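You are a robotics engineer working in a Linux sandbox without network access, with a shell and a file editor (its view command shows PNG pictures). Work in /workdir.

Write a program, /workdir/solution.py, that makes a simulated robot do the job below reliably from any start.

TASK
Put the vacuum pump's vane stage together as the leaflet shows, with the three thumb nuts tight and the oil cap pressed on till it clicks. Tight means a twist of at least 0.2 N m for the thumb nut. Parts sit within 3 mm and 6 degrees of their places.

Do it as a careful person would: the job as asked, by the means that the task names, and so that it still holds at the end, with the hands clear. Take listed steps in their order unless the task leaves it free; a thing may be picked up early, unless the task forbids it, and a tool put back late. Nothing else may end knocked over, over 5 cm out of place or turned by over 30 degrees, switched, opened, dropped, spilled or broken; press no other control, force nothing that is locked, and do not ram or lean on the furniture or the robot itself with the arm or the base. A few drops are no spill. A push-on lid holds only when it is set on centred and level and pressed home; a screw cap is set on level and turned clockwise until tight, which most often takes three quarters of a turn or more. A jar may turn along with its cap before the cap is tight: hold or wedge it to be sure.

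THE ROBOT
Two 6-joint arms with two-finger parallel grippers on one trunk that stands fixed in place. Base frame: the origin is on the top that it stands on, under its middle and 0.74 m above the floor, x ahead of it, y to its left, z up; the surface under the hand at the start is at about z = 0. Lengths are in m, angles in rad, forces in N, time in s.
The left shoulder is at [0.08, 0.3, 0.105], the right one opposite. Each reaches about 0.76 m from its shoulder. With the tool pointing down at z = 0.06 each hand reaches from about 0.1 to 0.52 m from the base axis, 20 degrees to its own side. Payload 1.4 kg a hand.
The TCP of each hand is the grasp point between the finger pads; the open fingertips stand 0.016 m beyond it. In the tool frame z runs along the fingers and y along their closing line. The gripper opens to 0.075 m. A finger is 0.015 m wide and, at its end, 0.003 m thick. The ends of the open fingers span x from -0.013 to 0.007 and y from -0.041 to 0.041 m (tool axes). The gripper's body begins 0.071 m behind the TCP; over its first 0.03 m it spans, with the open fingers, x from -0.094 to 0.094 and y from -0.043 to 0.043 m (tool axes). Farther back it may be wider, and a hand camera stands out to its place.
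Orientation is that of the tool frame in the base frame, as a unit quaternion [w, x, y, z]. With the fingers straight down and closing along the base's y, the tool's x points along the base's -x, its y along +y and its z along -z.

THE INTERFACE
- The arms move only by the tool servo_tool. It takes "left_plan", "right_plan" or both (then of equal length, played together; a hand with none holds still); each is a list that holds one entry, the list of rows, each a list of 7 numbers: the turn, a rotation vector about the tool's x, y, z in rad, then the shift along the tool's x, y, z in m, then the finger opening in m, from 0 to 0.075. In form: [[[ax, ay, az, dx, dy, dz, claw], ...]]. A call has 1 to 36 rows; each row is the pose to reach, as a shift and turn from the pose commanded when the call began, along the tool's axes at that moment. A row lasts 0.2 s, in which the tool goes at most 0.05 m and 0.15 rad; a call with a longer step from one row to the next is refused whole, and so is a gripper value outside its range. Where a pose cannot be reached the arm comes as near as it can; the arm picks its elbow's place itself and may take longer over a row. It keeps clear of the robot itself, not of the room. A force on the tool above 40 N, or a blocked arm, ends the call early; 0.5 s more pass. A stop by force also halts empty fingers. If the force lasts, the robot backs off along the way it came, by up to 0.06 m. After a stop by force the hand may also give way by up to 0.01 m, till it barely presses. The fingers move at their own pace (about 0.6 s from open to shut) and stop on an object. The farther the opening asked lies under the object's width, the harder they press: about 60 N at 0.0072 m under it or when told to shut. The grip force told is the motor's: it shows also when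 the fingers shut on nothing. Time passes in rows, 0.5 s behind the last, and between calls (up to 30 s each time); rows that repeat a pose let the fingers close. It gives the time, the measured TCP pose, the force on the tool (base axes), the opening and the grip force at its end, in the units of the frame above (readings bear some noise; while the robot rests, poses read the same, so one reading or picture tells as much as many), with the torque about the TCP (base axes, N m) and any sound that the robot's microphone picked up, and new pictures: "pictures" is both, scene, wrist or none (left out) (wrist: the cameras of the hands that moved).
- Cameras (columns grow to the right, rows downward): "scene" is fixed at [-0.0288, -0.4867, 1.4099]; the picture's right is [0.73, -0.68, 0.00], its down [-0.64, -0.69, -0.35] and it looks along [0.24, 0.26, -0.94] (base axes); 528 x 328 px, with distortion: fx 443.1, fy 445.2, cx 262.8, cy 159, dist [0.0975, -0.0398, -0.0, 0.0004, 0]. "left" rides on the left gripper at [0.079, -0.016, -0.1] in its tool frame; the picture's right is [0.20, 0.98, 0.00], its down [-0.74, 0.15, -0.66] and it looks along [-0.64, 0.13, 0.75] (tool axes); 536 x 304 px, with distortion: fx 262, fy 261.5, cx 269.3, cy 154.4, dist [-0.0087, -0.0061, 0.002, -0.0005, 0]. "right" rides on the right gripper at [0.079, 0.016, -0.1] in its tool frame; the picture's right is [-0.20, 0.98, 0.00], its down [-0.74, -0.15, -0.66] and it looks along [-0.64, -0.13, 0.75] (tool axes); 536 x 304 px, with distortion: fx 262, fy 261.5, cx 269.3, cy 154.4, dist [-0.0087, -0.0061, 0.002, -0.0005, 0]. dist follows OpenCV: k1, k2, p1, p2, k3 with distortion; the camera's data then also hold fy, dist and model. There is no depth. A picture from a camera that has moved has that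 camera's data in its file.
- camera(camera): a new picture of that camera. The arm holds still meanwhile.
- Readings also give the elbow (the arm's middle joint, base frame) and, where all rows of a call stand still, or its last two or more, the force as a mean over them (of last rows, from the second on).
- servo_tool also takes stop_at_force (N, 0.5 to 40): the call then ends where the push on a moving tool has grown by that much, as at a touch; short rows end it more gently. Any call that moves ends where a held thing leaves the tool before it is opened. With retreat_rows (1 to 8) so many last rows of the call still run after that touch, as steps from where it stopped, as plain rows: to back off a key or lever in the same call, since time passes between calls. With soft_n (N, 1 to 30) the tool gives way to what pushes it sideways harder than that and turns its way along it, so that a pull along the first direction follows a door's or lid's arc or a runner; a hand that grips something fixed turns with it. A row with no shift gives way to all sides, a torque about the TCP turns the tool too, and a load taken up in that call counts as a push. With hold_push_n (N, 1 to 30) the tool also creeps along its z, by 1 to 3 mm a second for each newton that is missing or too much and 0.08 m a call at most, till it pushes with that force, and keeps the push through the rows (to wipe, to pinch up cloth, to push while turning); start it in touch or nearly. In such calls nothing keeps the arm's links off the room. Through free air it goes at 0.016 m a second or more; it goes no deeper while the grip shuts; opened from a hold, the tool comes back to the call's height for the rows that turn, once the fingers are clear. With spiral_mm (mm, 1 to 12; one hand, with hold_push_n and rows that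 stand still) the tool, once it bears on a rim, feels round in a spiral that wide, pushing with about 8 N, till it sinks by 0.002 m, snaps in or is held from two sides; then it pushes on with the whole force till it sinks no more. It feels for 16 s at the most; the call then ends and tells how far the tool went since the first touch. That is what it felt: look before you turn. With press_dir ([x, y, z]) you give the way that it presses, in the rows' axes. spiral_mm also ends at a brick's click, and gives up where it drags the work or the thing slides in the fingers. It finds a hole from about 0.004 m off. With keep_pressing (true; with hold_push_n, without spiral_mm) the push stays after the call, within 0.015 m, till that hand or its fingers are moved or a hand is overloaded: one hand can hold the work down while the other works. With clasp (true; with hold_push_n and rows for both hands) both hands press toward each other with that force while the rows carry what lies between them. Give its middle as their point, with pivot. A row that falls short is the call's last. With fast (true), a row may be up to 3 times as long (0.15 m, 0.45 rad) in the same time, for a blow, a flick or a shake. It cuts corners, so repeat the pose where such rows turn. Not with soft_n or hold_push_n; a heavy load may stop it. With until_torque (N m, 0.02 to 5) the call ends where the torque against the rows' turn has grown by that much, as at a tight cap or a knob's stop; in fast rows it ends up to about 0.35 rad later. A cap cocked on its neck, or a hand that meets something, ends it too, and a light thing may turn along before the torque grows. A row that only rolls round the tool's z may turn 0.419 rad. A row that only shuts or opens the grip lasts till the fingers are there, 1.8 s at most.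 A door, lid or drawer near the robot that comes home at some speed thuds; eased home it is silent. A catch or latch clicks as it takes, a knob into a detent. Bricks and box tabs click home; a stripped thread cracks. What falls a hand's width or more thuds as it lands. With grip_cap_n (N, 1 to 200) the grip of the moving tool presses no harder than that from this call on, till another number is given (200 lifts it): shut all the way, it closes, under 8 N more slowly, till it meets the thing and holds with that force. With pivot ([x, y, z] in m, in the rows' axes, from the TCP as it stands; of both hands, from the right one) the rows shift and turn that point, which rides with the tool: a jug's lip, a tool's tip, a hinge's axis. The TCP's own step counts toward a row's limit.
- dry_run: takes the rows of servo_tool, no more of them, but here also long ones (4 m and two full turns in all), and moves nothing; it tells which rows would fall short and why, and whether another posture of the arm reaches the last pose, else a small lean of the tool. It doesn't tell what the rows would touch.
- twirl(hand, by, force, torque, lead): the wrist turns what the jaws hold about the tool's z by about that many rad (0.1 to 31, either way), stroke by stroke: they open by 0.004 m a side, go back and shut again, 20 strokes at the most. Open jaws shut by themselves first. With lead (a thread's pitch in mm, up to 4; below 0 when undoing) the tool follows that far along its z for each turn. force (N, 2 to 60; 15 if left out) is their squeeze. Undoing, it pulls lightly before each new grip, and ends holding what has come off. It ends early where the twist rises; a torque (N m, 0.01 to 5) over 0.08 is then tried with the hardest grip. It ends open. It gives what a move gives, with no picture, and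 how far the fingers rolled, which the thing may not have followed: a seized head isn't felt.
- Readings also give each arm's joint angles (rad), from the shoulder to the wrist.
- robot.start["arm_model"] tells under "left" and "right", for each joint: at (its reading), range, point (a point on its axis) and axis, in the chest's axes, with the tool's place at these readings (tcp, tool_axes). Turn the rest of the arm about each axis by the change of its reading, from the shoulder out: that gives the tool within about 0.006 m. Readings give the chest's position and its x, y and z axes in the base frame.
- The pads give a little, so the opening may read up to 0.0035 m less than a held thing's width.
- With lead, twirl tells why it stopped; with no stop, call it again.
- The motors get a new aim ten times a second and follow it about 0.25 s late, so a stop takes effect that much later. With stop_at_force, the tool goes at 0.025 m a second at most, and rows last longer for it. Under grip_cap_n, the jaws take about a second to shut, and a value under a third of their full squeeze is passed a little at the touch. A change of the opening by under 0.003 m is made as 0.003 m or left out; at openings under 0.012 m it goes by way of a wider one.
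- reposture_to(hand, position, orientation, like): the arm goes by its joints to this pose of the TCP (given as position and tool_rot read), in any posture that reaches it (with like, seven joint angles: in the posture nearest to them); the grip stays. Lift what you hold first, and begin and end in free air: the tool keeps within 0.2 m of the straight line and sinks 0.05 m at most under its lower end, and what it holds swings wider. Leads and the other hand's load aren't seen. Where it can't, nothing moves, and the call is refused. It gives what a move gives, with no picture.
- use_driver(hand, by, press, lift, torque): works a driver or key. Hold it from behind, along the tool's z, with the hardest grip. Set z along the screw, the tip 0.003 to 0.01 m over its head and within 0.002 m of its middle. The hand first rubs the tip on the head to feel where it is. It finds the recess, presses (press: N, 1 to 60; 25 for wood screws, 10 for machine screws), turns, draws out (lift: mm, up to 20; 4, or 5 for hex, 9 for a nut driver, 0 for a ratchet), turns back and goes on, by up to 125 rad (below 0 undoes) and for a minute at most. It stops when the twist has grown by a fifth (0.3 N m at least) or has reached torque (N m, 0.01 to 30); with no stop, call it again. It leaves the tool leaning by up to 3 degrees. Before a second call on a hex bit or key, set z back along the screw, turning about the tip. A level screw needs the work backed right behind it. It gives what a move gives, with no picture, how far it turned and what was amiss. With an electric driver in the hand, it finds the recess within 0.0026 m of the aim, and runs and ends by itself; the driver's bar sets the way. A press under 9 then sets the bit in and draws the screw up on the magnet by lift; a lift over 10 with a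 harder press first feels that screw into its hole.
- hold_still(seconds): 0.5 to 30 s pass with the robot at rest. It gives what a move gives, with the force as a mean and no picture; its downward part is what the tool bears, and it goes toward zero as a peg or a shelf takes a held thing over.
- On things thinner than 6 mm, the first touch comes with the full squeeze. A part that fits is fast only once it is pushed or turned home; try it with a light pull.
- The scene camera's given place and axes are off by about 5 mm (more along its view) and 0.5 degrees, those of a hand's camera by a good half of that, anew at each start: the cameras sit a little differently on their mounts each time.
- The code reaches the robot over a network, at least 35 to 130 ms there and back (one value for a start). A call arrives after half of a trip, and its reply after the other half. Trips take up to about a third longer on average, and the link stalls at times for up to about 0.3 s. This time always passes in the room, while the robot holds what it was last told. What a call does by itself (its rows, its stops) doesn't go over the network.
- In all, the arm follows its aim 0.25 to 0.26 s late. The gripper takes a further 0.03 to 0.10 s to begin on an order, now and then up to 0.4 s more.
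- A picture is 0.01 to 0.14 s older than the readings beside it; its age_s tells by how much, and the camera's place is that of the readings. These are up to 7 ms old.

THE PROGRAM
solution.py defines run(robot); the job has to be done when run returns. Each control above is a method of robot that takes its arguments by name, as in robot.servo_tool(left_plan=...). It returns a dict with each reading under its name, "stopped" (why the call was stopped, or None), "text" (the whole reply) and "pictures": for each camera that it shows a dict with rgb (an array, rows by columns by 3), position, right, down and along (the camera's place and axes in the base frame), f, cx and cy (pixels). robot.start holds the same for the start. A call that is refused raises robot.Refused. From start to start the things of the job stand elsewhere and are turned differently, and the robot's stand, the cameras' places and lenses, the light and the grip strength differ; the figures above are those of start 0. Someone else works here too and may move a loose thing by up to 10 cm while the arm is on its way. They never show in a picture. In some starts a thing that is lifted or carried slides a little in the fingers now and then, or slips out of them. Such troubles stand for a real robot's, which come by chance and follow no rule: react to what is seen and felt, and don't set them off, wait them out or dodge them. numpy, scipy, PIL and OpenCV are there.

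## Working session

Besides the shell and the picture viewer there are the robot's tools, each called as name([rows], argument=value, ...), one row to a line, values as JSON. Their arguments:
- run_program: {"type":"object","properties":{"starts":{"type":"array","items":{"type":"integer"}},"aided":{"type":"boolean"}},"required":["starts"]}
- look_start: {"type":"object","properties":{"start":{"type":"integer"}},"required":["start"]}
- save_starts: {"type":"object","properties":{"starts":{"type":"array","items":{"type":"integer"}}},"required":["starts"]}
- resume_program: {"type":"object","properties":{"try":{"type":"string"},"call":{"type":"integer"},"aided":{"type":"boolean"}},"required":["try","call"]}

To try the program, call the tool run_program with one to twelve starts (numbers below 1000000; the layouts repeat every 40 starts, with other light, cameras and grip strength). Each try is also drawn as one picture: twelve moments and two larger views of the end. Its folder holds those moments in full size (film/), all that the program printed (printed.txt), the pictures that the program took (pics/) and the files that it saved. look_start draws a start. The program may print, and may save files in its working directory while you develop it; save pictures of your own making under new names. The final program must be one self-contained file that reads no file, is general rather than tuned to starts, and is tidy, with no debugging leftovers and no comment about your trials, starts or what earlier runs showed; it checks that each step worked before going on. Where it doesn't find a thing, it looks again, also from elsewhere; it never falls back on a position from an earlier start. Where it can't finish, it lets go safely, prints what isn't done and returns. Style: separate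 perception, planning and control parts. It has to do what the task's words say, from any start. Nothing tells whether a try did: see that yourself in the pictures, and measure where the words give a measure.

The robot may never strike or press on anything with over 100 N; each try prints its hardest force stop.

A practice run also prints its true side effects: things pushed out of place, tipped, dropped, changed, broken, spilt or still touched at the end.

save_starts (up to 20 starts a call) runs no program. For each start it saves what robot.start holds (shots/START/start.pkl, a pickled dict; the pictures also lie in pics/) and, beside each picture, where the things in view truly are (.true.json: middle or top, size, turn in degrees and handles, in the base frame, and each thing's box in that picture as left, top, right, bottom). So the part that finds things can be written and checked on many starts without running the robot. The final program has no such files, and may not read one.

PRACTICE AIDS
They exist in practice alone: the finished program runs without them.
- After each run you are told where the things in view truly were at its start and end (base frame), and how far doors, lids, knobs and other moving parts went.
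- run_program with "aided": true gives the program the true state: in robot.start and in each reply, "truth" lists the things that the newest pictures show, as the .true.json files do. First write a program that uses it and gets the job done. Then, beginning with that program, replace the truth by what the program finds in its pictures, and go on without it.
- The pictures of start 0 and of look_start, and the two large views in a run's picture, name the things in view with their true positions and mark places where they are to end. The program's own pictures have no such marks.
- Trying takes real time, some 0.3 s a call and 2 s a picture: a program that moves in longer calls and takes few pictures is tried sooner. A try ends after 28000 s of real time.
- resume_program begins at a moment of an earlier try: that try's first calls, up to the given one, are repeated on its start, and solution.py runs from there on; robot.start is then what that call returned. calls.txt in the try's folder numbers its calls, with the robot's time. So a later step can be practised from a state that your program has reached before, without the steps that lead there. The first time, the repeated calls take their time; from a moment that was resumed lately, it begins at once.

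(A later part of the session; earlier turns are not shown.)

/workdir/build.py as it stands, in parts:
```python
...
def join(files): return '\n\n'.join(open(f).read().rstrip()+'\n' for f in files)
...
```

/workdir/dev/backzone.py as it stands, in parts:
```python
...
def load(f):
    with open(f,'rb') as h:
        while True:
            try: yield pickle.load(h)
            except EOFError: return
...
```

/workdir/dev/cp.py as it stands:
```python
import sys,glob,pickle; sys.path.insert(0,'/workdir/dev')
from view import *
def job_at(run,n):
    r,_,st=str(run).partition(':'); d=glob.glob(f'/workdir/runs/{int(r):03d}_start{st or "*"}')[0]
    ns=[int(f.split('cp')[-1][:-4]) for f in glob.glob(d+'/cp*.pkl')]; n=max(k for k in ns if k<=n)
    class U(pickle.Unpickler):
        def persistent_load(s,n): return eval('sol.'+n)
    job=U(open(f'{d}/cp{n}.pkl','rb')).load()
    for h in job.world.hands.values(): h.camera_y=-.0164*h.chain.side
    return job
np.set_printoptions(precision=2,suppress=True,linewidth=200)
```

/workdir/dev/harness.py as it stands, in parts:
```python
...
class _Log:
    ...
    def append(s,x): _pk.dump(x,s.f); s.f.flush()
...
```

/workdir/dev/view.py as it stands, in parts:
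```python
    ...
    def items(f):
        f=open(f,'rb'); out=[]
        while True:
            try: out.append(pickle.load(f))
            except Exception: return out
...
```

```bash
cd /workdir && sed -n 290,530p src/70_job.py
```

```text
            thing.bar(hand, k)
        raise Trouble("no grip on it is left to try")

    def reach_for(self, seat):
        """Brings open fingers over a thing for the seat, planning anew if a closer look shifts it."""
        for _ in range(8):
            arm, reach = self.choose(seat)
            hand, thing, planned = arm.hand, reach.thing, reach.joints([0])[0]
            trace("grip", thing.name, hand.name, "yaw", round(yaw_of(reach.pose() @ DOWN) / DEG), "pitch", round(np.arcsin(-reach.pose()[2, 0]) / DEG), round(np.arcsin(-thing.kind.grips[reach.k][2, 0]) / DEG), round(thing.kind.widths[reach.k] / MM), "aside", thing.kind.asides[reach.k], "open", round(reach.opening / MM), "room", round(reach.room / MM), reach.height)
            if seat.parent is not None:
                over_seat = hand.joints_for(seat.pose(seat.entry) @ thing.kind.turns @ thing.kind.grips[reach.k])
                self.get_bearings(arm, seat.parent, over_seat[ease(over_seat).argmax()])
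            self.get_bearings(arm, thing, planned)
            if not abs(reach.joints([0]) - planned).max() < 0.04:
                continue
            before = thing.middle()
            self.travel(arm, reach.joints([reach.height])[0], reach.opening, look=True)
            if not thing.seen:
                self.confirm(arm, thing)
            if norm(thing.middle() - before) < 0.008 and reach.room_at([0], reach.opening)[0] > min(reach.room - MM, 0):
                if norm((hand.pose() - reach.pose(reach.height))[:3, 3]) < APPROACH:
                    return arm, reach
                thing.bar(hand, reach.k)
        raise Trouble("the hand does not get over it")

    def pick(self, seat):
        arm, reach = self.reach_for(seat)
        hand, thing = arm.hand, reach.thing
        thing.bar(hand, reach.k)
        thing.misses += 1
        self.close_in(arm, lambda: reach.pose(reach.height), np.clip(reach.room, 2.5 * MM, 8 * MM))
        flat = thing.middle()[2] - thing.shape.lowest(thing.pose()) < 0.005
        self.close_in(arm, lambda: reach.pose(0.004 * flat), 1.6 * MM)
        if flat:  # the fingertips have to go right down beside it
            arm.rise(thing.shape.lowest(thing.pose()) - apply(hand.pose(), FINGER_TIP)[:, 2].min() - 0.5 * MM,
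                     learn=False)
        arm.shut_on(thing.kind.widths[reach.k])
        self.world.grasp(hand, thing, reach.k)
        arm.rise(reach.height, look=True)
        trace("in hand", (untwist(thing.local @ thing.kind.grips[reach.k]) / np.repeat([DEG, MM], 3)))
        return arm

    def fish_out(self, thing):
        """Lifts a thing that no proper grip gets to, by nipping its top any way that there is room for."""
        for hand, grip in self.planner.rough_grips(thing) if thing.is_small_and_loose() else ():
            arm = self.use(hand)
            way_down = hand.joints_for(shift(thing.middle() + np.outer([APPROACH, APPROACH / 2, 0], Z)) @ grip)
            if self.may_go(arm, way_down, WIDE_OPEN):
                break
        else:
            raise Trouble("there is no way to grip it")
        trace("fish out", thing.name, hand.name, (thing.middle() / MM).round(), untwist(grip @ DOWN) / np.repeat([DEG, MM], 3))
        self.get_bearings(arm, thing, way_down[-1])
        self.travel(arm, hand.joints_for(shift(thing.middle() + APPROACH * Z) @ grip), WIDE_OPEN, look=True)
        for height in (APPROACH / 2, 0):
            with contextlib.suppress(Trouble):  # near enough may do
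                self.close_in(arm, lambda: shift(thing.middle() + height * Z) @ grip, 2 * MM + height / 10)
        arm.rest(0.0, rows=5)
        if not arm.is_gripping():
            raise Trouble("the fingers missed it")
        self.world.nip(hand, thing, thing.shape.middle, spread(5, 10, 3, 2))
        arm.rise(APPROACH, look=True)
        return arm

    # ---- putting in

    def carry(self, arm, seat, height, fine=False, **options):
        """Moves the held thing straight to a height over its seat. Returns how it lies to the seat."""
        thing, goal = arm.hand.held, seat.pose(height)
        if thing.kind.round:
            goal = goal @ spin(Z, yaw_of(inverse(goal) @ thing.pose()))
        if fine:
            turn = min(1.5, 0.035 / thing.shape.radius)
            arm.nudge(goal @ inverse(thing.local), thing.pose()[:3, 3], spread(turn, turn, 0.7, 1.5), look=True)
        else:
            arm.move(goal @ inverse(thing.local), look=True, **options)
        trace("offset", seat, thing, f"at {height / MM:.0f}")
        return seat.offset(thing)

    def present(self, arm, seat):
        hand = arm.hand
        turn = self.planner.best_turn(hand, seat)
        if turn is None:
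            raise Trouble("its place is out of reach")
        seat.local = seat.local @ turn
        self.travel(arm, hand.joints_for(seat.pose(seat.entry) @ inverse(hand.held.local)), look=True)
        trace("offset", seat, hand.held, "presented")

    def line_up(self, arm, seat):
        """Brings the held thing just over the mouth of its seat."""
        offset = seat.offset(arm.hand.held)
        for _ in range(5):
            if offset[5] < seat.mouth + MM:
                arm.rise(seat.mouth + 0.006 - offset[5])
            offset = self.carry(arm, seat, seat.mouth + (0.004 if norm(offset[3:5]) < 0.006 else 0.01), fine=True)
            if norm(offset[3:5]) < 0.8 * MM and abs(offset[2]) * arm.hand.held.shape.radius < 0.6 * MM:
                return

    def insert(self, arm, seat):
        """Lowers the held thing through the mouth of its seat, by sight and then by feel."""
        thing, arm.clicked = arm.hand.held, False
        for _ in range(4):
            self.line_up(arm, seat)
            if thing.seen is False and thing.shape.radius > 0.04:
                raise Trouble("it has shifted in the fingers")
            offset = self.carry(arm, seat, max(seat.mouth - 0.007, seat.release - 0.002), learn=False)
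            if offset[5] > seat.mouth - 0.004:
                if angle_between(arm.hand.pose()[:3, 2], -Z) < 36 * DEG:
                    arm.feel_in(8, 0.004)
                else:  # the soft wrist of a slanting hand would wander off in a spiral
                    arm.press(9)
                offset = seat.offset(thing)
                trace("offset", seat, thing, "spiral")
            if norm(offset[3:5]) > 0.008:  # it has slid off to one side
                continue
            if offset[5] < seat.mouth - 0.004:
                break
            self.world.touch(thing, seat.pose(seat.mouth)[2, 3])
        else:
            raise Trouble("it does not go in")
        if offset[5] > seat.release + 0.003:
            offset = self.carry(arm, seat, seat.release, learn=False)
        if seat.push or offset[5] > seat.release + 0.003:
            arm.press(seat.push or 12)
            offset = seat.offset(thing)
            trace("offset", seat, thing, "pressed")
        if offset[5] > seat.release + 0.004 and not seat.push:
            raise Trouble("it sticks on the way in")

    def release(self, arm, seat):
        """Lets go, and looks where the thing has come to rest. All but a nut or a push fit slide on down."""
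        thing = seat.thing
        rest = np.clip(seat.offset(thing)[5], 0, seat.mouth - 0.004) * (1 if seat.kind is NUT or seat.push else 0.25)
        self.world.release(arm.hand, thing, seat.parent, seat.local @ shift(0, 0, rest),
                           spread(1, 1, 0.6, 1 + seat.release / MM / 3))
        thing.fitted = True
        arm.open_by(0.007)
        arm.rise(APPROACH, look=True)
        trace("offset", seat, thing, f"left {thing.seen}")

    def set_down(self, arm, spare):
        """Leaves the held thing in a free place of the table."""
        thing = arm.hand.held
        self.present(arm, spare)
        self.line_up(arm, spare)
        _, _, yaw, x, y, _ = self.carry(arm, spare, -0.002, learn=False)
        self.world.release(arm.hand, thing, None, shift(x, y, 0) @ spare.pose(),
                           spread(0.05, 3 + abs(yaw) / DEG, 2, 0.2))
        arm.open_by(0.012)
        arm.rise(APPROACH, look=True)

    def check(self, arm, seat):
        """Makes sure that a thing is in its seat, and presses it home if it stands proud."""
        thing, eyes = seat.thing, []
        while not self.shows_in_seat(thing, seat):
            if len(eyes) == 2:
                self.world.lose(thing)
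                raise Trouble("it is not in its place")
            self.inspect(arm, thing, eyes)
            eyes.append(arm.hand.camera.pose()[:3, 3])
        offset = seat.offset(thing)
        if norm(offset[3:5]) > 1.5 * HOME or norm(offset[:3]) > 5 * DEG:
            raise Trouble("it sits askew")
        if thing.kind is CAP and not arm.clicked:
            self.tamp(arm, thing, seat)
            if not arm.clicked:
                raise Trouble("it has not clicked")
        elif thing.kind is not NUT and offset[5] > (HOME / 2 if thing.kind is PIN else HOME):
            if abs(self.tamp(arm, thing, seat)) > HOME + 1.5 * MM:
                raise Trouble("it does not go home")

    def shows_in_seat(self, thing, seat):
        """Whether the newest picture shows it. Of a vane that is home, only a brown patch in the slot shows."""
        if thing.kind is not VANE or thing.seen and seat.offset(thing)[5] > 0.007:
            return thing.seen
        seat.expect(0.0, 0.5)
        return self.world.shows_colour(thing, VANE.crowns)

    def tamp(self, arm, thing, seat):
        """Presses on a thing with the shut fingertips. Returns the height over the seat at which they feel it."""
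        hand = arm.hand
        tips = self.planner.fingertips_on(hand, thing)
        self.travel(arm, hand.joints_for(shift(0, 0, APPROACH) @ thing.pose() @ tips), 0.0, look=True)
        self.close_in(arm, lambda: thing.pose() @ shift(0, 0, 0.004) @ tips, 1.5 * MM)
        arm.move(seat.pose() @ tips, learn=False)
        arm.press(seat.push or 10)
        height = (hand.pose() - seat.pose() @ tips)[2, 3]
        trace("tamped", height / MM)
        if height > -2 * HOME:  # else they have slid off it
            seat.expect(max(height, 0.0), 1)
        arm.rise(APPROACH, look=True)
        return height

    # ---- the nuts

    def screw_down(self, seat):
        """Turns a nut clockwise, stroke by stroke, till it is down and withstands twice the least twist,
        or till the fingers have slid round it for more than a turn under one and a half times that."""
        nut, slid = seat.thing, 0.0
        hand, grips = self.planner.stroke(nut, seat)
        arm, sweep, free_turn = self.use(hand), len(grips) * NUT_STEP, 0.0 if seat.done else THREAD
        self.get_bearings(arm, seat.parent, hand.joints_for(seat.pose() @ grips[0]))
        self.travel(arm, hand.joints_for(seat.pose(APPROACH) @ grips[0]), NUT_OPENING, look=True)
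        for turned in np.arange(0, free_turn + 6 * np.pi, sweep):
            self.close_in(arm, lambda: seat.pose() @ grips[0], 2.5 * MM)
            arm.shut_on(NUT.widths[0])
            path = np.r_[[hand.q], hand.joints_for(seat.pose() @ grips[1:])]
            withstood = arm.wring(path, 2.1 * TIGHT, briskly=turned < free_turn)
            slid += sweep * (withstood > 1.5 * TIGHT)
            arm.rest(NUT_OPENING, rows=3)
            seat.expect(np.clip(seat.offset(nut)[5], 0, seat.release), 2)
            way_back = path[norm(path - hand.q).argmin():0:-1]
            arm.follow(np.r_[[hand.q], way_back, [hand.joints_for(seat.pose() @ grips[0])]], look=True)
            trace("offset", seat, nut, f"stroke {withstood:.2f}")
            if seat.offset(nut)[5] < HOME and (withstood >= 2.1 * TIGHT or slid > 3 * np.pi):
                arm.rise(APPROACH)
                return
        raise Trouble("it does not come tight")


def run(robot):
    """Does the job. If not even its first part goes in, the table may have been misread, and it begins afresh."""
    for seed in range(2):
        job = Job(robot, seed)
        try:
            job.assemble()
        except (Impasse, robot.Refused) as reason:
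            print(reason)
        job.finish()
        if job.to_do != PARTS:
            break
    job.report()
```

```bash
cd /workdir && cat src/60_control.py
```

```text
# ======================================================================================
# Control: moving one arm against the friction of its joints
# ======================================================================================

def read_pose(reply, name):
    w, x, y, z = reply[name + "_tool_rot"]
    return pose(Rotation.from_quat([x, y, z, w]).as_matrix(), reply[name + "_position"])


def read_joints(reply, hand):
    """The joint readings, sharpened by the tool's pose, which is told with more digits."""
    q = np.array(reply[hand.name + "_joint angles"])[[0, 1, 3, 4, 5, 6]]
    T, told = hand.chain.tool(q), read_pose(reply, hand.name)
    miss = np.r_[untwist(told @ inverse(T))[:3], told[:3, 3] - T[:3, 3]]
    J, weight = hand.chain.jacobian(q, T[:3, 3]), np.repeat([8e-4, 1e-4], 3) ** -2
    return q + np.linalg.solve(J.T @ (J * weight[:, None]) + np.eye(6) / 7e-4 ** 2, J.T @ (weight * miss))


STIFFNESS = np.array([80.0, 80, 80, 10, 10, 10])  # of the joints, in N m per rad
SCATTER = np.array([2.1, 3.6, 4.2, 3.3, 2.3, 2.8]) * 1e-3  # of where they come to rest


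class Lag:
    """A joint stops short of its aim by its friction, and droops under weight. This learns by how
    much, with a small Kalman filter for each joint."""

    def __init__(self, hand):
        self.hand = hand
        # Columns: friction and its growth with reach and with load, then the same for droop.
        self.terms = MM * np.array([[10, 0, 0, 0, 0, 0], [20, 60, 30, -2, -10, -120], [21, 20, 35, -4, -30, -120],
                                    [24, 0, 250, 0, 0, -980], [22, 0, 200, 0, 0, -980], [18, 0, 0, 0, 0, -980]])
        sigma = abs(self.terms) * [0.25, 0.25, 0.8, 0.25, 0.25, 0.25] + MM * np.array([1, 15, 0, 3, 25, 0])
        self.cov = sigma[:, :, None] ** 2 * np.eye(6)

    def causes(self, q, heading):
        own, load = self.hand.levers(q)
        own = own - [0, 0.25, 0.25, 0, 0, 0]
        return np.stack(np.broadcast_arrays(heading, heading * own, heading * abs(load), 1, own, load), -1)

    def aim(self, q, heading=0.0):
        """The aim that brings the joints to q, each coming from the side that its heading tells."""
        return q + (self.causes(q, heading) * self.terms).sum(-1)

    def learn(self, miss, heading, driven, scatter):
        self.cov[:, [0, 3], [0, 3]] += 0.0005 ** 2
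        for j, causes in zip(np.flatnonzero(driven), self.causes(self.hand.q, heading)[driven]):
            gain = self.cov[j] @ causes / (causes @ self.cov[j] @ causes + scatter ** 2 + 0.1 * miss[j] ** 2)
            self.terms[j] -= gain * miss[j]
            self.cov[j] -= np.outer(gain, causes @ self.cov[j])


class Arm:
    """Turns joint paths into rows for one arm, and passes what it is told on to the world."""

    def __init__(self, robot, world, hand):
        self.robot, self.world, self.hand, self.name = robot, world, hand, hand.name
        self.lag, self.command, self.opening, self.clicked = Lag(hand), None, WIDE_OPEN, False
        self.take(robot.hold_still(seconds=0.5))

    def take(self, reply):
        """Passes a reply's readings and pictures on to the world."""
        self.reply = reply
        self.clicked |= any(sound in str(reply.get("heard")) for sound in ("snap", "click"))
        for hand in self.world.hands.values():
            hand.moved_to(read_joints(reply, hand))
            hand.gap = reply[hand.name + "_finger_gap"]
        if reply.get("stopped") or any("out of reach" in key for key in reply):
            self.command = None
        empty = self.hand.gap < 0.5 * self.hand.held_gap or "left the tool" in str(reply["stopped"])
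        if self.hand.held is not None and empty:
            self.world.lose(self.hand.held)
            raise Slip("it slipped out of the fingers")
        if self.name in (reply.get("pictures") or {}):
            self.world.look(self.hand, reply["pictures"][self.name])

    def anchor(self):
        """Makes the commanded pose, which the rows count from, a known one."""
        T = self.hand.chain.tool(self.lag.aim(self.hand.q))
        x, y, z, w = Rotation.from_matrix(T[:3, :3]).as_quat().tolist()
        with contextlib.suppress(self.robot.Refused):
            self.take(self.robot.reposture_to(hand=self.name, position=T[:3, 3].tolist(), orientation=[w, x, y, z]))
        self.command = T

    def send(self, aims, look=False, openings=None, **options):
        """Runs through the joint aims, one row each, with more rows where a step is too long."""
        if self.command is None:
            self.anchor()
        chain = self.hand.chain
        openings = np.broadcast_to(self.opening if openings is None else openings, len(aims))
        rows, last = [], self.command
        for T, opening in zip(chain.tool(np.asarray(aims)), openings):
            step = untwist(inverse(last) @ T)
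            count = int(max(norm(step[:3]) / 0.148, norm(step[3:]) / 0.049)) + 1
            rows += [(last @ twist(step * k / count), float(opening)) for k in range(1, count + 1)]
            last = T
        self.opening = float(openings[-1])
        while rows and self.command is not None:
            now, rows = rows[:36], rows[36:]
            plan = [[*untwist(inverse(self.command) @ T).tolist(), opening] for T, opening in now]
            self.command = now[-1][0]
            self.take(self.robot.servo_tool(**{self.name + "_plan": [plan]}, **options,
                                            pictures="wrist" if look and not rows else "none"))
        return self.command is not None

    def paced(self, path, stride):
        """The path cut into rows of even length that start and end gently."""
        T = self.hand.chain.tool(path)
        turn = np.arccos(np.clip((np.einsum("nij,nij->n", T[1:, :3, :3], T[:-1, :3, :3]) - 1) / 2, -1, 1))
        along = np.r_[0, np.cumsum(np.maximum(norm(np.diff(T[:, :3, 3], axis=0)) / stride, turn / 0.125))]
        marks = np.cumsum(np.r_[0.5, np.ones(max(0, int(np.ceil(along[-1] - 1)))), 0.5])
        return np.array([np.interp(marks / marks[-1] * along[-1], along, joint) for joint in path.T]).T

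    def follow(self, path, stride=0.04, look=False, learn=True, **options):
        """Follows a path of joint vectors that begins where the arm is."""
        start = self.hand.q
        marks = self.paced(np.asarray(path), stride)
        steps = np.diff(marks, axis=0, prepend=start[None])
        heading = np.clip(steps / 0.0008, -1, 1)
        aims = self.lag.aim(np.r_[[start], marks, marks[-1:], marks[-1:]],
                            np.r_[heading[:1], heading, heading[-1:], 0 * heading[:1]])
        done = self.send(np.clip(aims, JOINT_LOW + 0.003, JOINT_HIGH - 0.003), look, **options)
        trace("follow", self, start, marks, aims, learn)
        miss = self.hand.q - marks[-1]
        far = abs(marks[-1] - start).max() > 0.4
        if done and learn:
            driven = (abs(heading[-1]) == 1) & (abs(marks[-1] - start) > 0.004) & (abs(miss) < 0.02)
            self.lag.learn(miss, heading[-1], driven, 0.01 if far else 0.004)
        if far or learn and abs(miss).max() > 0.015:
            self.command = None
        return done

    def line_to(self, tool):
        """The path that takes the true tool straight to a pose."""
        start = self.hand.pose()
        step = untwist(inverse(start) @ tool)
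        count = int(max(norm(step[:3]) / 0.1, norm(step[3:]) / 0.01)) + 1
        path = self.hand.joints_for(np.array([start @ twist(step * k / count) for k in range(1, count + 1)]))
        if joint_margin(path).min() < -0.04:
            raise Trouble("the arm cannot reach that pose")
        return np.r_[[self.hand.q], path]

    def move(self, tool, stride=0.012, **options):
        return self.follow(self.line_to(tool), stride, **options)

    def nudge(self, tool, point, tolerance, **options):
        """Corrects a small miss of a point that rides with the tool. Each joint that moves comes to
        rest a little at random, so only those move that are worth it."""
        hand = self.hand
        change = tool @ inverse(hand.pose())
        miss = np.r_[untwist(change)[:3], apply(change, point[None])[0] - point] / tolerance
        if norm(miss) > 6:
            return self.move(tool, **options)
        J = hand.chain.jacobian(hand.q + hand.error(hand.q), point) / tolerance[:, None]
        choices = []
        for moving in itertools.product((0, 1), repeat=6):
            A = J * moving
            step = np.linalg.solve(A.T @ A + np.eye(6) / 0.05 ** 2, A.T @ miss)
            outside = max(0.0, -joint_margin(hand.q + step))
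            choices.append((np.sum((A @ step - miss) ** 2) + np.sum((A * SCATTER) ** 2) + 1e3 * outside, step))
        return self.follow([hand.q, hand.q + min(choices[1:], key=lambda choice: choice[0])[1]], **options)

    def rise(self, height, **options):
        return self.move(shift(0, 0, height) @ self.hand.pose(), **options)

    def can_follow(self, path, opening):
        """Asks the robot whether it would let the arm go along a path."""
        if self.command is None:
            self.anchor()
        tools = self.hand.chain.tool(self.lag.aim(path[np.linspace(0, len(path) - 1, min(len(path), 36)).astype(int)]))
        plan = np.array([[*untwist(inverse(self.command) @ T), opening] for T in tools])
        for last, turn in itertools.pairwise(plan[:, :3]):
            if norm(turn - last) > np.pi:  # past half a turn, keep going the same way round
                turn *= 1 - 2 * np.pi / norm(turn)
        with contextlib.suppress(self.robot.Refused):
            return "fall short" not in self.robot.dry_run(**{self.name + "_plan": [plan.tolist()]})["text"]
        return False

    def press(self, force):
        """Pushes straight down with a force, or as much of it as the wrist bears, by aiming each joint
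        past its place. Then it lets up again."""
        hand = self.hand
        torque = hand.chain.jacobian(hand.q + hand.error(hand.q), hand.pose()[:3, 3])[5] * -force
        torque *= min(1.0, 0.33 / abs(torque / STIFFNESS).max())
        shares = np.r_[np.linspace(0, 1, 7)[1:], 1, 1, 1][:, None]
        self.send(self.lag.aim(hand.q + shares * torque / STIFFNESS, np.clip(torque, -1, 1)))
        self.rest(rows=2, look=True)

    def wring(self, path, torque, briskly):
        """Turns what the fingers hold clockwise along a path: briskly till it gets stiff, then in ever
        smaller steps till it withstands a torque at rest. Returns the most that it withstood."""
        hand, withstood = self.hand, [0.0]
        if briskly and self.follow(path, learn=False, until_torque=0.35):
            return 0.0
        fine = np.insert(path, range(1, len(path)), (path[1:] + path[:-1]) / 2, axis=0)
        k = norm(fine - hand.q).argmin()
        while withstood[-1] < torque and k < len(fine) - 1:
            k = min(k + 1 + int(14 * (torque - withstood[-1])) * (len(withstood) > 1), len(fine) - 1)
            self.send([self.lag.aim(fine[k], np.clip((fine[k] - fine[k - 1]) / 0.002, -1, 1))] * 3)
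            wound_up = yaw_of(hand.chain.tool(hand.q) @ inverse(hand.chain.tool(fine[k]))) * STIFFNESS[5]
            withstood.append(min(self.reply[self.name + "_ft_torque"][2], wound_up + 0.1))
            trace("wring", k, self.reply[self.name + "_ft_torque"][2], round(wound_up, 2))
        return max(withstood)

    def is_gripping(self):
        return self.opening == 0 and self.hand.gap > 0.002

    def shut_on(self, width):
        self.rest(0.0, rows=4)
        trace("gap", self.hand.gap / MM, width / MM)
        if abs(self.hand.gap + MM - width) > 3 * MM:
            raise Trouble("the fingers missed it")

    def open_by(self, width):
        self.rest(min(self.hand.gap + width, WIDE_OPEN), rows=3)

    def feel_in(self, force, radius):
        """Presses down and feels round in a spiral till the held thing sinks."""
        still, down = [[0.0] * 6 + [self.opening]] * 2, (-self.hand.pose()[2, :3]).tolist()
        reply = self.robot.servo_tool(**{self.name + "_plan": [still]}, hold_push_n=force, spiral_mm=radius / MM,
                                      press_dir=down, pictures="wrist")
        self.command = None
        self.take(reply)

    def rest(self, opening=None, rows=1, look=False, **options):
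        """Stays put, perhaps to move the fingers or to take a picture."""
        return self.send([self.lag.aim(self.hand.q)] * rows, look, opening, **options)
```

```bash
cd /workdir && sed -n 1,175p src/20_shapes.py; grep -n "STAND" src/20_shapes.py; cat dev/gaudy.py
```

```text
# ======================================================================================
# Shapes: the solids and the visible edges of the things (given in mm, kept in m)
# ======================================================================================

class Hull:
    """A convex solid."""

    def __init__(self, corners):
        self.corners = np.array(corners, float)
        planes = np.unique(ConvexHull(self.corners).equations.round(7), axis=0)
        self.normals, self.offsets = planes[:, :3], planes[:, 3]

    def distance(self, points):
        return (points @ self.normals.T + self.offsets).max(-1)

    def hides(self, points, eye, grow):
        height = points @ self.normals.T + self.offsets - grow
        rate = (eye - points) @ self.normals.T
        crossing = -height / np.where(abs(rate) < 1e-12, 1e-12, rate)
        entry = np.where(rate <= -1e-12, crossing, 0).max(1)
        leave = np.where(rate > -1e-12, crossing, 1).min(1)
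        return np.maximum(entry, 0) < np.minimum(leave, 1)


class Tube:
    """An upright cylinder, hollow if it has a bore."""

    def __init__(self, x, y, radius, bore, low, high):
        self.centre, self.radius, self.bore, self.low, self.high = np.array([x, y]), radius, bore, low, high
        self.corners = np.array([[x + radius * np.cos(a), y + radius * np.sin(a), z]
                                 for a in np.arange(8) * np.pi / 4 for z in (low, high)])

    def distance(self, points):
        r = norm(points[..., :2] - self.centre)
        across = np.maximum(r - self.radius, self.bore - r) if self.bore else r - self.radius
        along = np.maximum(self.low - points[..., 2], points[..., 2] - self.high)
        return np.hypot(np.maximum(across, 0), np.maximum(along, 0)) + np.minimum(np.maximum(across, along), 0)

    def hides(self, points, eye, grow):
        ray = eye - points
        rise = np.where(abs(ray[:, 2]) < 1e-12, 1e-12, ray[:, 2])
        a, b = (self.low - grow - points[:, 2]) / rise, (self.high + grow - points[:, 2]) / rise
        entry, leave = np.maximum(np.minimum(a, b), 0), np.minimum(np.maximum(a, b), 1)
        start, way = points[:, :2] - self.centre, ray[:, :2]
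        nearest = np.clip(-(start * way).sum(1) / np.maximum((way * way).sum(1), 1e-12), entry, leave)
        r_near, r_in, r_out = (norm(start + t[:, None] * way) for t in (nearest, entry, leave))
        in_wall = np.maximum(r_in, r_out) > self.bore - grow if self.bore else True
        return (entry < leave) & (r_near < self.radius + grow) & in_wall


class Shape:
    """Solids, sharp edges (as points 1 mm apart), and what shows only against the background: the
    sides of upright cylinders, and the far half of their rounded rims."""

    def __init__(self):
        self.solids, self.sides, self.rounded = [], [], []
        self.points, self.tangents = np.zeros((0, 3)), np.zeros((0, 3))

    def add_edge(self, points, tangents):
        self.points = np.r_[self.points, points * MM]
        self.tangents = np.r_[self.tangents, tangents]

    def line(self, *corners):
        for a, b in zip(np.array(corners[:-1], float), np.array(corners[1:], float)):
            t = np.arange(0.75, norm(b - a) - 0.5, 1.0)[:, None]
            self.add_edge(a + t * unit(b - a), np.tile(unit(b - a), (len(t), 1)))

    def rectangle(self, x0, x1, y0, y1, z):
        self.line((x0, y0, z), (x1, y0, z), (x1, y1, z), (x0, y1, z), (x0, y0, z))

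    def circle(self, x, y, z, radius, outside=()):
        """A level circle, less its arcs that lie inside the discs (x, y, radius)."""
        a = np.linspace(0, 2 * np.pi, int(2 * np.pi * radius), endpoint=False)
        points = np.c_[x + radius * np.cos(a), y + radius * np.sin(a), z + 0 * a]
        keep = np.ones(len(a), bool)
        for disc in outside:
            keep &= norm(points[:, :2] - disc[:2]) > disc[2] - 0.01
        self.add_edge(points[keep], np.c_[-np.sin(a), np.cos(a), 0 * a][keep])

    def block(self, x0, x1, y0, y1, z0, z1, top=True, uprights=True, foot=False):
        self.solids.append(Hull(np.array(list(itertools.product((x0, x1), (y0, y1), (z0, z1)))) * MM))
        for z in [z1] * top + [z0] * foot:
            self.rectangle(x0, x1, y0, y1, z)
        for x, y in itertools.product((x0, x1), (y0, y1)) if uprights else ():
            self.line((x, y, z0), (x, y, z1))

    def cylinder(self, x, y, radius, z0, z1, bore=0.0, top=True, foot=False, sides=True, outside=()):
        self.solids.append(Tube(*np.array([x, y, radius, bore, z0, z1]) * MM))
        for z in [z1] * top + [z0] * foot:
            self.circle(x, y, z, radius, outside)
        if sides:
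            self.sides.append(self.solids[-1])

    def finish(self):
        self.corners = np.concatenate([solid.corners for solid in self.solids])
        self.middle = (self.corners.min(0) + self.corners.max(0)) / 2
        self.radius = norm(self.corners - self.middle).max()
        self.skin = np.r_[self.corners, self.points[::8]]
        return self

    def edges(self, eye):
        """Edge points and their directions as seen from eye, whether hidden or not."""
        points, tangents = [self.points], [self.tangents]
        for tube in self.sides:
            away = eye[:2] - tube.centre
            spread = np.arccos(min(1.0, tube.radius / max(norm(away), 1e-9)))
            z = np.arange(tube.low + 0.75 * MM, tube.high - 0.5 * MM, MM)
            for a in np.arctan2(away[1], away[0]) + np.array([-spread, spread]):
                rim = tube.centre + tube.radius * np.array([np.cos(a), np.sin(a)])
                points.append(np.c_[np.tile(rim, (len(z), 1)), z])
                tangents.append(np.tile(Z, (len(z), 1)))
            if tube in self.rounded:
                a = np.arctan2(away[1], away[0]) + np.arange(spread, 2 * np.pi - spread, MM / tube.radius)
                points.append(np.c_[tube.centre + tube.radius * np.c_[np.cos(a), np.sin(a)], tube.high + 0 * a])
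                tangents.append(np.c_[-np.sin(a), np.cos(a), 0 * a])
        return np.concatenate(points), np.concatenate(tangents)

    def hides(self, points, eye, grow):
        hidden = np.zeros(len(points), bool)
        for solid in self.solids:
            hidden |= solid.hides(points, eye, grow)
        return hidden

    def distance(self, points):
        return np.min([solid.distance(points) for solid in self.solids], axis=0)

    def lowest(self, T):
        return apply(T, self.corners)[:, 2].min()


def on_bolt_circle(*degrees):
    return [(47.0 * np.cos(a * DEG), 47.0 * np.sin(a * DEG)) for a in degrees]


STUDS = on_bolt_circle(0, 120, 240)
DOWELS = on_bolt_circle(60, 300)
SHAFT = (-3.0, 0.0)
PLATE_MM, STUD_MM, STAGE_MM, COVER_MM = 52.0, 51.0, 28.0, 8.5
PIN_PLACES = [(0, -22, 4), (0, 22, 4)]
VANE_PLACES = [(0, y, 4) for y in (-57, -19, 19, 57)]


def pump_shape():
    """The origin is the middle of the bolt circle, on top of the plate."""
    s = Shape()
    s.block(-61, 61, -62, 62, -15.3, 0, foot=True)
    s.block(-59.5, 59.5, -60.7, 60.7, -44.3, -15.3, top=False)
    s.block(-65, 65, -88, 88, -PLATE_MM, -44.3, uprights=False)
    s.block(SHAFT[0] - 4.6, SHAFT[0] + 4.6, -4.6, 4.6, 0, 24.5)
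    for x, y in itertools.product((-55, 55), (-76, 76)):
        s.cylinder(x, y, 6.5, -44.3, -39, top=False, sides=False)
    for x, y in STUDS:
        s.cylinder(x, y, 3.9, 0, STUD_MM)
    for x, y in DOWELS:
        s.circle(x, y, 0, 4.77)
    return s.finish()


def lugged_disc(s, radius, bore, height, lugs, lug_radius, hole_radius):
    discs = [(0, 0, radius)] + [(x, y, lug_radius) for x, y in lugs]
    s.cylinder(0, 0, radius, 0, height, bore=bore, foot=True, outside=discs)
    for x, y in lugs:
        s.cylinder(x, y, lug_radius, 0, height, foot=True, outside=discs)
        s.circle(x, y, height, hole_radius)
        s.circle(x, y, 0, hole_radius)


def ring_shape():
    s = Shape()
    lugged_disc(s, 38.1, 30.3, STAGE_MM, STUDS + DOWELS, 10.15, 4.9)
    s.circle(0, 0, STAGE_MM, 30.3)
    s.circle(0, 0, 0, 30.3)
    return s.finish()


308:STAND = stand_shape()
import sys,glob,pickle,json; sys.path.insert(0,'/workdir/dev')
from sol import *
np.set_printoptions(precision=0,suppress=True,linewidth=200)
for k in range(40):
    s=pickle.load(open(f'/workdir/shots/{k}/start.pkl','rb')); tr=json.load(open(f'/workdir/shots/{k}/pics/000_scene.true.json'))
    tr=tr if isinstance(tr,list) else tr['things']
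    b=gaudy_boxes(s['pictures']['scene'])
    print(k,[(t['name'][-3:],round(t['centre'][1]*1e3)) for t in tr if t['name'][-3:] in('bin','can')],*[np.r_[h.corners[:,0].min(),h.corners[:,0].max(),h.corners[:,1].min(),h.corners[:,1].max()]*1e3 for h in b])
```

```bash
cd /workdir && python - <<'E'
import json,collections,numpy as np
d=collections.defaultdict(list)
for k in range(40):
    tr=json.load(open(f'shots/{k}/pics/000_scene.true.json'))
    tr=tr if isinstance(tr,list) else tr['things']
    for t in tr:
        n=''.join(c for c in t['name'] if not c.isdigit())
        if 'centre' in t: d[n].append(t['centre']+t.get('size',[0,0,0]))
np.set_printoptions(precision=3,suppress=True,linewidth=200)
for n,v in d.items():
    v=np.array(v); print(n,len(v),v.min(0),v.max(0))
E
python dev/gaudy.py; sed -n 275,308p src/20_shapes.py
```

```text
dowel pin 71 [0.38  0.132 0.021 0.008 0.008 0.034] [0.38  0.632 0.021 0.008 0.008 0.034]
slotted rotor 39 [ 0.072 -0.163  0.014  0.052  0.052  0.028] [0.573 0.615 0.014 0.052 0.052 0.028]
stator ring 40 [ 0.103 -0.137  0.014  0.102  0.095  0.028] [0.598 0.479 0.014 0.102 0.095 0.028]
end cover 40 [ 0.119 -0.589  0.016  0.103  0.096  0.031] [0.443 0.126 0.016 0.103 0.096 0.031]
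thumb nut 114 [ 0.041 -0.51   0.011  0.026  0.026  0.022] [0.547 0.458 0.011 0.026 0.026 0.022]
oil cap 39 [ 0.064 -0.259  0.008  0.022  0.022  0.016] [0.466 0.593 0.008 0.022 0.022 0.016]
leaflet 39 [ 0.537 -0.459  0.133  0.42   0.193  0.265] [0.643 0.073 0.133 0.42  0.193 0.265]
oil can 36 [0.66  0.2   0.093 0.186 0.078 0.186] [0.66  0.6   0.093 0.186 0.078 0.186]
vane 82 [ 0.23  -0.597  0.018  0.016  0.006  0.027] [0.23  0.017 0.018 0.016 0.006 0.027]
parts bin 23 [ 0.62  -0.63   0.063  0.15   0.235  0.125] [ 0.62  -0.28   0.063  0.15   0.235  0.125]
0 [('can', 400)] [ 506.  805. -783. -612.] [1018. 1091. -266. -208.] [607. 741. 279. 414.]
1 [('can', 300)] [595. 736. 207. 337.] [ 415.  639. -875. -614.]
2 [('can', 500), ('bin', -580)] [ 478.  796. -611. -495.]
3 [('can', 400)] [ 500.  801. -781. -604.] [609. 719. 294. 408.]
4 [('bin', -280)] [606. 733. 690. 814.] [ 474.  716. -422. -193.]
5 [('can', 500), ('bin', -580)] [ 506.  812. -707. -504.]
6 [('can', 500), ('bin', -580)]
7 [('can', 350)] [ 490.  788. -839. -649.] [591. 718. 238. 365.]
8 [('bin', -380)] [ 559.  818. -487. -288.]
9 [('can', 450), ('bin', -630)]
10 [('can', 500), ('bin', -580)] [ 489.  806. -588. -498.]
11 [('can', 450), ('bin', -630)] [595. 704. 350. 459.] [ 479.  785. -751. -534.]
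12 [('bin', -280)] [ 479.  795. -392. -188.]
13 [('can', 400)] [618. 715. 341. 430.] [ 435.  758. -795. -475.]
14 [('can', 400)] [596. 714. 313. 381.] [ 452.  686. -812. -575.]
15 [('can', 400)] [ 497.  804. -772. -589.] [603. 696. 319. 417.]
16 [('can', 400)] [ 488.  808. -767. -565.] [571. 720. 252. 438.] [1216. 1372.   78.  214.] [1212. 1284.  420.  499.]
17 [('can', 400)] [ 486.  790. -772. -596.] [591. 719. 300. 420.]
18 [('bin', -280)] [ 495.  802. -402. -216.] [604. 693. 696. 800.]
19 [('bin', -480), ('can', 600)] [606. 732. 512. 632.]
20 [('bin', -480), ('can', 600)] [600. 707. 508. 608.] [ 518.  829. -678. -440.]
21 [('can', 300)] [ 461.  795. -869. -692.] [1168. 1312. -252. -153.] [581. 722. 185. 339.] [1165. 1267.   85.  177.]
22 [('can', 400)] [599. 710. 308. 386.] [ 476.  779. -781. -586.]
23 [('can', 350)] [592. 706. 263. 320.] [ 395.  701. -857. -531.] [1085. 1155.    0.   46.]
24 [('can', 400)] [ 481.  794. -774. -593.] [591. 707. 310. 417.]
25 [('can', 500), ('bin', -580)] [ 489.  797. -677. -500.]
26 [('can', 500), ('bin', -580)] [564. 731. 411. 499.] [ 486.  862. -871. -615.] [1810. 1983. -314. -198.] [1817. 1900. -675. -590.] [1810. 1975. -584. -453.] [1811. 2184. -289. -114.]
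27 [('can', 450), ('bin', -630)] [ 482.  846. -712. -485.] [605. 749. 345. 527.] [1316. 1477.  213.  352.]
28 [('can', 500), ('bin', -580)] [ 487.  753. -854. -549.] [1477. 1586. -209. -101.] [1500. 1649. -140.  -41.]
29 [('bin', -480), ('can', 600)] [603. 731. 520. 641.] [ 530.  736. -595. -445.]
30 [('can', 500), ('bin', -580)] [ 471.  732. -827. -531.] [1444. 1554. -214. -120.] [1447. 1670. -187.  -54.]
31 [('can', 500), ('bin', -580)] [587. 720. 380. 503.]
32 [('can', 400)] [ 485.  804. -780. -579.] [580. 695. 311. 425.]
33 [('bin', -480), ('can', 600)] [569. 708. 519. 626.] [ 518.  685. -705. -521.] [ 601.  839. -637. -420.] [1294. 1455.  -35.   71.]
34 [('can', 200)] [598. 732. 115. 240.] [  494.   733. -1017.  -771.]
35 [('can', 500), ('bin', -580)] [ 492.  799. -684. -507.]
36 [('can', 450), ('bin', -630)] [ 478.  787. -743. -538.]
37 [('can', 500), ('bin', -580)] [ 477.  789. -690. -500.]
38 [('can', 400)] [  489.   766. -1047.  -693.] [1645. 1833. -732. -538.] [ 1668.  1856. -1015.  -831.]
39 [('can', 300)] [588. 717. 195. 321.] [ 462.  645. -905. -662.]
            r = thick / 2
            spheres += rod((FINGER_FRONT - r, side * (y + r), z), (back + r, side * (y + r), z), r, max(2.4 * r, 7))
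        spheres += rod((-46, side * (y + 12), -30), (-59, side * (y + 19), -45), 2, 15)
        spheres += [(-92, side * (y + 21), -57, 2)]
    if gap < 0.022:  # too narrow a slot to let a stud pass
        spheres += rod((-18, 0, -2), (-58, 0, -46), 3, 8) + rod((-66, 0, -50), (-91, 0, -58), 3, 9)
    spheres += [(x, y, -86, 18) for x in (-78, -44, -10) for y in (-48, -16, 16, 48)]
    spheres += rod((28, 0, -102), (80, 1.2 * camera_y / MM, -112), 26, 30) + rod((-44, 0, -125), (-44, 0, -166), 40, 50)
    return np.array(spheres) * MM


def guard_spheres(camera_y):
    """Spheres in the tool frame that the robot keeps clear of its own body, whatever the opening."""
    spheres = rod((50, 0.8 * camera_y / MM, -103), (84, 1.15 * camera_y / MM, -115), 29, 20)
    spheres += rod((0, -57, -63), (0, 57, -63), 25, 25) + rod((-89, 0, -78), (-78, 0, -221), 24, 25)
    for side in (-1, 1):
        spheres += rod((-1, 37 * side, 3), (-87, 55 * side, -67), 24, 20)
        spheres += rod((3, 53 * side, -34), (-47, 60 * side, -67), 20, 25)
    return np.array(spheres) * MM


def stand_shape():
    """The mast between the arms, and their feet."""
    s = Shape()
    s.cylinder(0, 0, 20, 0, 700)
    s.cylinder(0, 0, 36, 0, 60)
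    for y in (-300, 300):
        s.cylinder(60, y, 28, 0, 130)
        s.solids.append(Hull([np.array([60 + r * np.cos(a), y + r * np.sin(a) + 71 * np.sign(np.sin(a)), z]) * MM
                              for a in np.arange(1, 16, 2) * np.pi / 8 for r, z in ((25, 0), (25, 48), (12, 64))]))
    return s.finish()


STAND = stand_shape()
```

View /workdir/start0/pics/000_scene.png

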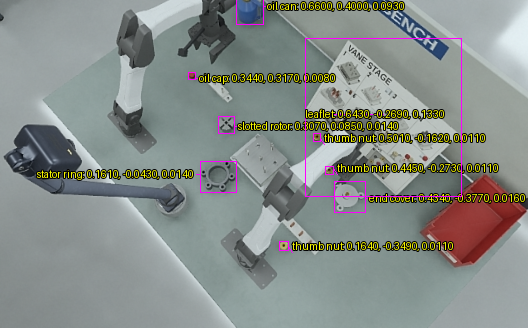

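```bash
cd /workdir && python - <<'E'
import cv2,numpy as np
ims=[cv2.resize(cv2.imread(f'shots/{k}/pics/000_scene.png'),(440,273)) for k in (6,9,19,31,23,10)]
cv2.imwrite('tmp/a.png',np.vstack([np.hstack(ims[:3]),np.hstack(ims[3:])]))
E
ls shots | wc -l
```

```text
40
```

View /workdir/tmp/a.png

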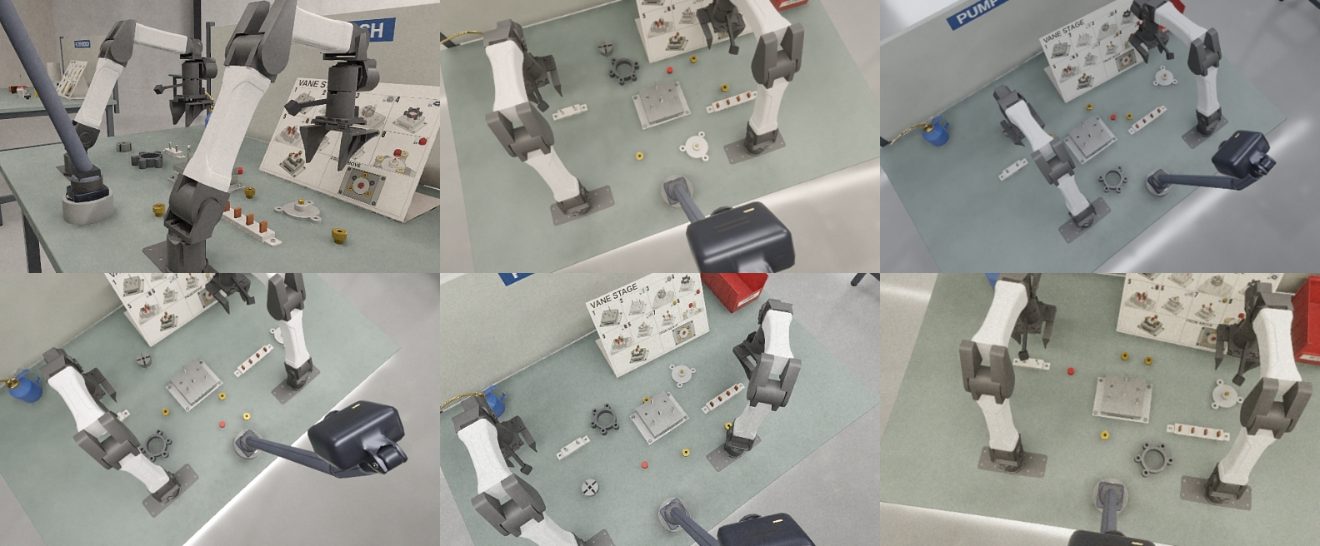

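```bash
cd /workdir && cat dev/backzone.py dev/replay.py dev/res.py; ls runs/060*; 
```

```text
import sys,glob,pickle; sys.path.insert(0,'/workdir/dev')
from sol import *
def load(f):
    with open(f,'rb') as h:
        while True:
            try: yield pickle.load(h)
            except EOFError: return
w=World()
def box(c,size,yaw): 
    H=Hull(apply(shift(*c)@spin(Z,yaw*DEG),np.array(list(itertools.product((-.5,.5),repeat=3)))*size)); return H
for d in sorted(sum([glob.glob(f'/workdir/runs/{int(r):03d}_*') for r in sys.argv[1:]],[])):
    ev=[e for e in load(d+'/events.pkl') if e['ev']=='follow']
    import re
    m=re.search(r'found pump base \S+ \d+ \[ ?(\S+) +(\S+)',open(d+'/trace.txt').read())
    if not m: continue
    y0=round(float(m.group(2))/50)*.05
    B=box((.62,y0-.58,.063),[.15,.235,.125],-92); C=box((.66,y0+.5,.093),[.186,.078,.186],-75)
    res=[]
    for e in ev:
        h=w.hands[e['hand']]; q=np.r_[[e['start']],e['marks']]
        T,pts,_=h.chain.links(q); own=hand_spheres(.04,h.camera_y); L,lr=Planner.link_spheres(pts)
        c=np.concatenate([apply(T,own[:,:3]),L[:,3:]],1); r=np.r_[own[:,3],lr[3:]]
        zone=(np.maximum(.49-c[...,0],c[...,2]-.14)-r).min(1)
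        res.append((e['n'],(B.distance(c)-r).min(),(C.distance(c)-r).min(),zone.min(),min(zone[0],zone[-1]),len(q)))
    res=np.array(res); far=res[:,5]>8
    print(d[-12:],f'y0 {y0:5.2f} bin {res[:,1].min()*1e3:4.0f} @{res[res[:,1].argmin(),0]:4.0f} can {res[:,2].min()*1e3:4.0f} @{res[res[:,2].argmin(),0]:4.0f} far {far.sum()} ends in zone {(far&(res[:,4]<0)).sum()} through zone only {(far&(res[:,3]<np.minimum(res[:,4],0)-.005)).sum()}')
from cp import *
class End(Exception): pass
class Replay:
    class Refused(Exception): pass
    def __init__(s,LOG,n,last): s.LOG,s.n,s.last,s.start=LOG,n,last,None
    def __getattr__(s,name):
        def call(**k):
            s.n+=1
            while s.LOG[s.n][0]=='camera': s.n+=1
            if s.n>s.last: raise End
            assert s.LOG[s.n][0]==name,(s.n,name,s.LOG[s.n][0])
            if isinstance(s.LOG[s.n][2],str): raise s.Refused(s.LOG[s.n][2])
            return s.LOG[s.n][2]
        return call
def replay(run,n,last,hook=None):
    LOG,EV=load(run); r,_,st=run.partition(':'); d=glob.glob(f'/workdir/runs/{int(r):03d}_start{st}')[0]
    n=max(k for k in [int(f.split('cp')[-1][:-4]) for f in glob.glob(d+'/cp*.pkl')] if k<=n)
    job=job_at(run,n); robot=Replay(LOG,n,last)
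    for a in job.arms.values(): a.robot=robot
    if hook: hook(job,robot)
    try:
        for k,seat in enumerate(job.seats()):
            if k<len(job.log): seat.__dict__.update(job.log[k].__dict__); continue
            job.complete(seat)
    except (End,Impasse): pass
    return job
def _first(job):
    seat=job.log.pop(); job.world.lose(seat.thing); job.to_do[NUT]+=1; NCALL[0]=275; open('n0','w').write('275')
    for a in job.arms.values():
        a.command=None; a.take(a.robot.start); a.opening=a.hand.gap
def run(robot): dev_run(robot,'/workdir/runs/056_start439/cp275.pkl',_first,stop=lambda job,seat: len(job.log)>=11)
runs/060_start601:
calls.pkl
calls.txt
cp26.pkl
cp64.pkl
cp83.pkl
events.pkl
film
film.png
pics
printed.txt
solution.py
trace.txt

runs/060_start602:
calls.pkl
calls.txt
cp124.pkl
cp156.pkl
cp192.pkl
cp208.pkl
cp222.pkl
cp252.pkl
cp29.pkl
cp48.pkl
cp495.pkl
cp611.pkl
cp65.pkl
cp755.pkl
cp762.pkl
cp776.pkl
cp796.pkl
cp92.pkl
events.pkl
film
film.png
pics
printed.txt
solution.py
trace.txt

runs/060_start604:
calls.pkl
calls.txt
cp102.pkl
cp18.pkl
cp55.pkl
events.pkl
film
film.png
pics
printed.txt
solution.py
trace.txt

runs/060_start606:
calls.pkl
calls.txt
cp1091.pkl
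cp1099.pkl
cp1108.pkl
cp1130.pkl
cp121.pkl
cp157.pkl
cp171.pkl
cp231.pkl
cp259.pkl
cp26.pkl
cp438.pkl
cp46.pkl
cp64.pkl
cp684.pkl
cp78.pkl
cp91.pkl
events.pkl
film
film.png
pics
printed.txt
solution.py
trace.txt

runs/060_start608:
calls.pkl
calls.txt
cp1044.pkl
cp1053.pkl
cp1064.pkl
cp1092.pkl
cp20.pkl
cp228.pkl
cp257.pkl
cp273.pkl
cp295.pkl
cp314.pkl
cp346.pkl
cp380.pkl
cp415.pkl
cp57.pkl
cp598.pkl
cp773.pkl
events.pkl
film
film.png
pics
printed.txt
solution.py
trace.txt

runs/060_start610:
calls.pkl
calls.txt
cp102.pkl
cp150.pkl
cp166.pkl
cp196.pkl
cp237.pkl
cp268.pkl
cp282.pkl
cp30.pkl
cp470.pkl
cp50.pkl
cp662.pkl
cp68.pkl
cp915.pkl
cp922.pkl
cp933.pkl
cp955.pkl
events.pkl
film
film.png
pics
printed.txt
solution.py
trace.txt

runs/060_start612:
calls.pkl
calls.txt
cp1000.pkl
cp1019.pkl
cp16.pkl
cp338.pkl
cp356.pkl
cp384.pkl
cp398.pkl
cp412.pkl
cp444.pkl
cp58.pkl
cp617.pkl
cp652.pkl
cp767.pkl
cp876.pkl
cp984.pkl
cp992.pkl
events.pkl
film
film.png
pics
printed.txt
solution.py
trace.txt

runs/060_start615:
calls.pkl
calls.txt
cp104.pkl
cp118.pkl
cp14.pkl
cp149.pkl
cp162.pkl
cp212.pkl
cp228.pkl
cp257.pkl
cp375.pkl
cp46.pkl
cp483.pkl
cp658.pkl
cp665.pkl
cp675.pkl
cp693.pkl
cp87.pkl
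events.pkl
film
film.png
pics
printed.txt
solution.py
trace.txt

runs/060_start620:
calls.pkl
calls.txt
cp104.pkl
cp134.pkl
cp152.pkl
cp195.pkl
cp20.pkl
cp40.pkl
cp74.pkl
cp89.pkl
events.pkl
film
film.png
pics
printed.txt
solution.py
trace.txt

runs/060_start624:
calls.pkl
calls.txt
cp145.pkl
cp175.pkl
cp18.pkl
cp194.pkl
cp222.pkl
cp235.pkl
cp249.pkl
cp296.pkl
cp313.pkl
cp40.pkl
cp440.pkl
cp545.pkl
cp674.pkl
cp682.pkl
cp691.pkl
cp804.pkl
events.pkl
film
film.png
pics
printed.txt
solution.py
trace.txt

runs/060_start628:
calls.pkl
calls.txt
cp132.pkl
cp147.pkl
cp164.pkl
cp18.pkl
cp183.pkl
cp230.pkl
cp264.pkl
cp40.pkl
cp415.pkl
cp536.pkl
cp57.pkl
cp642.pkl
cp652.pkl
cp667.pkl
cp730.pkl
cp91.pkl
events.pkl
film
film.png
pics
printed.txt
solution.py
trace.txt

runs/060_start638:
calls.pkl
calls.txt
cp14.pkl
cp145.pkl
cp187.pkl
cp207.pkl
cp222.pkl
cp237.pkl
cp251.pkl
cp280.pkl
cp295.pkl
cp395.pkl
cp532.pkl
cp64.pkl
cp652.pkl
cp659.pkl
cp668.pkl
cp715.pkl
events.pkl
film
film.png
pics
printed.txt
solution.py
trace.txt
```

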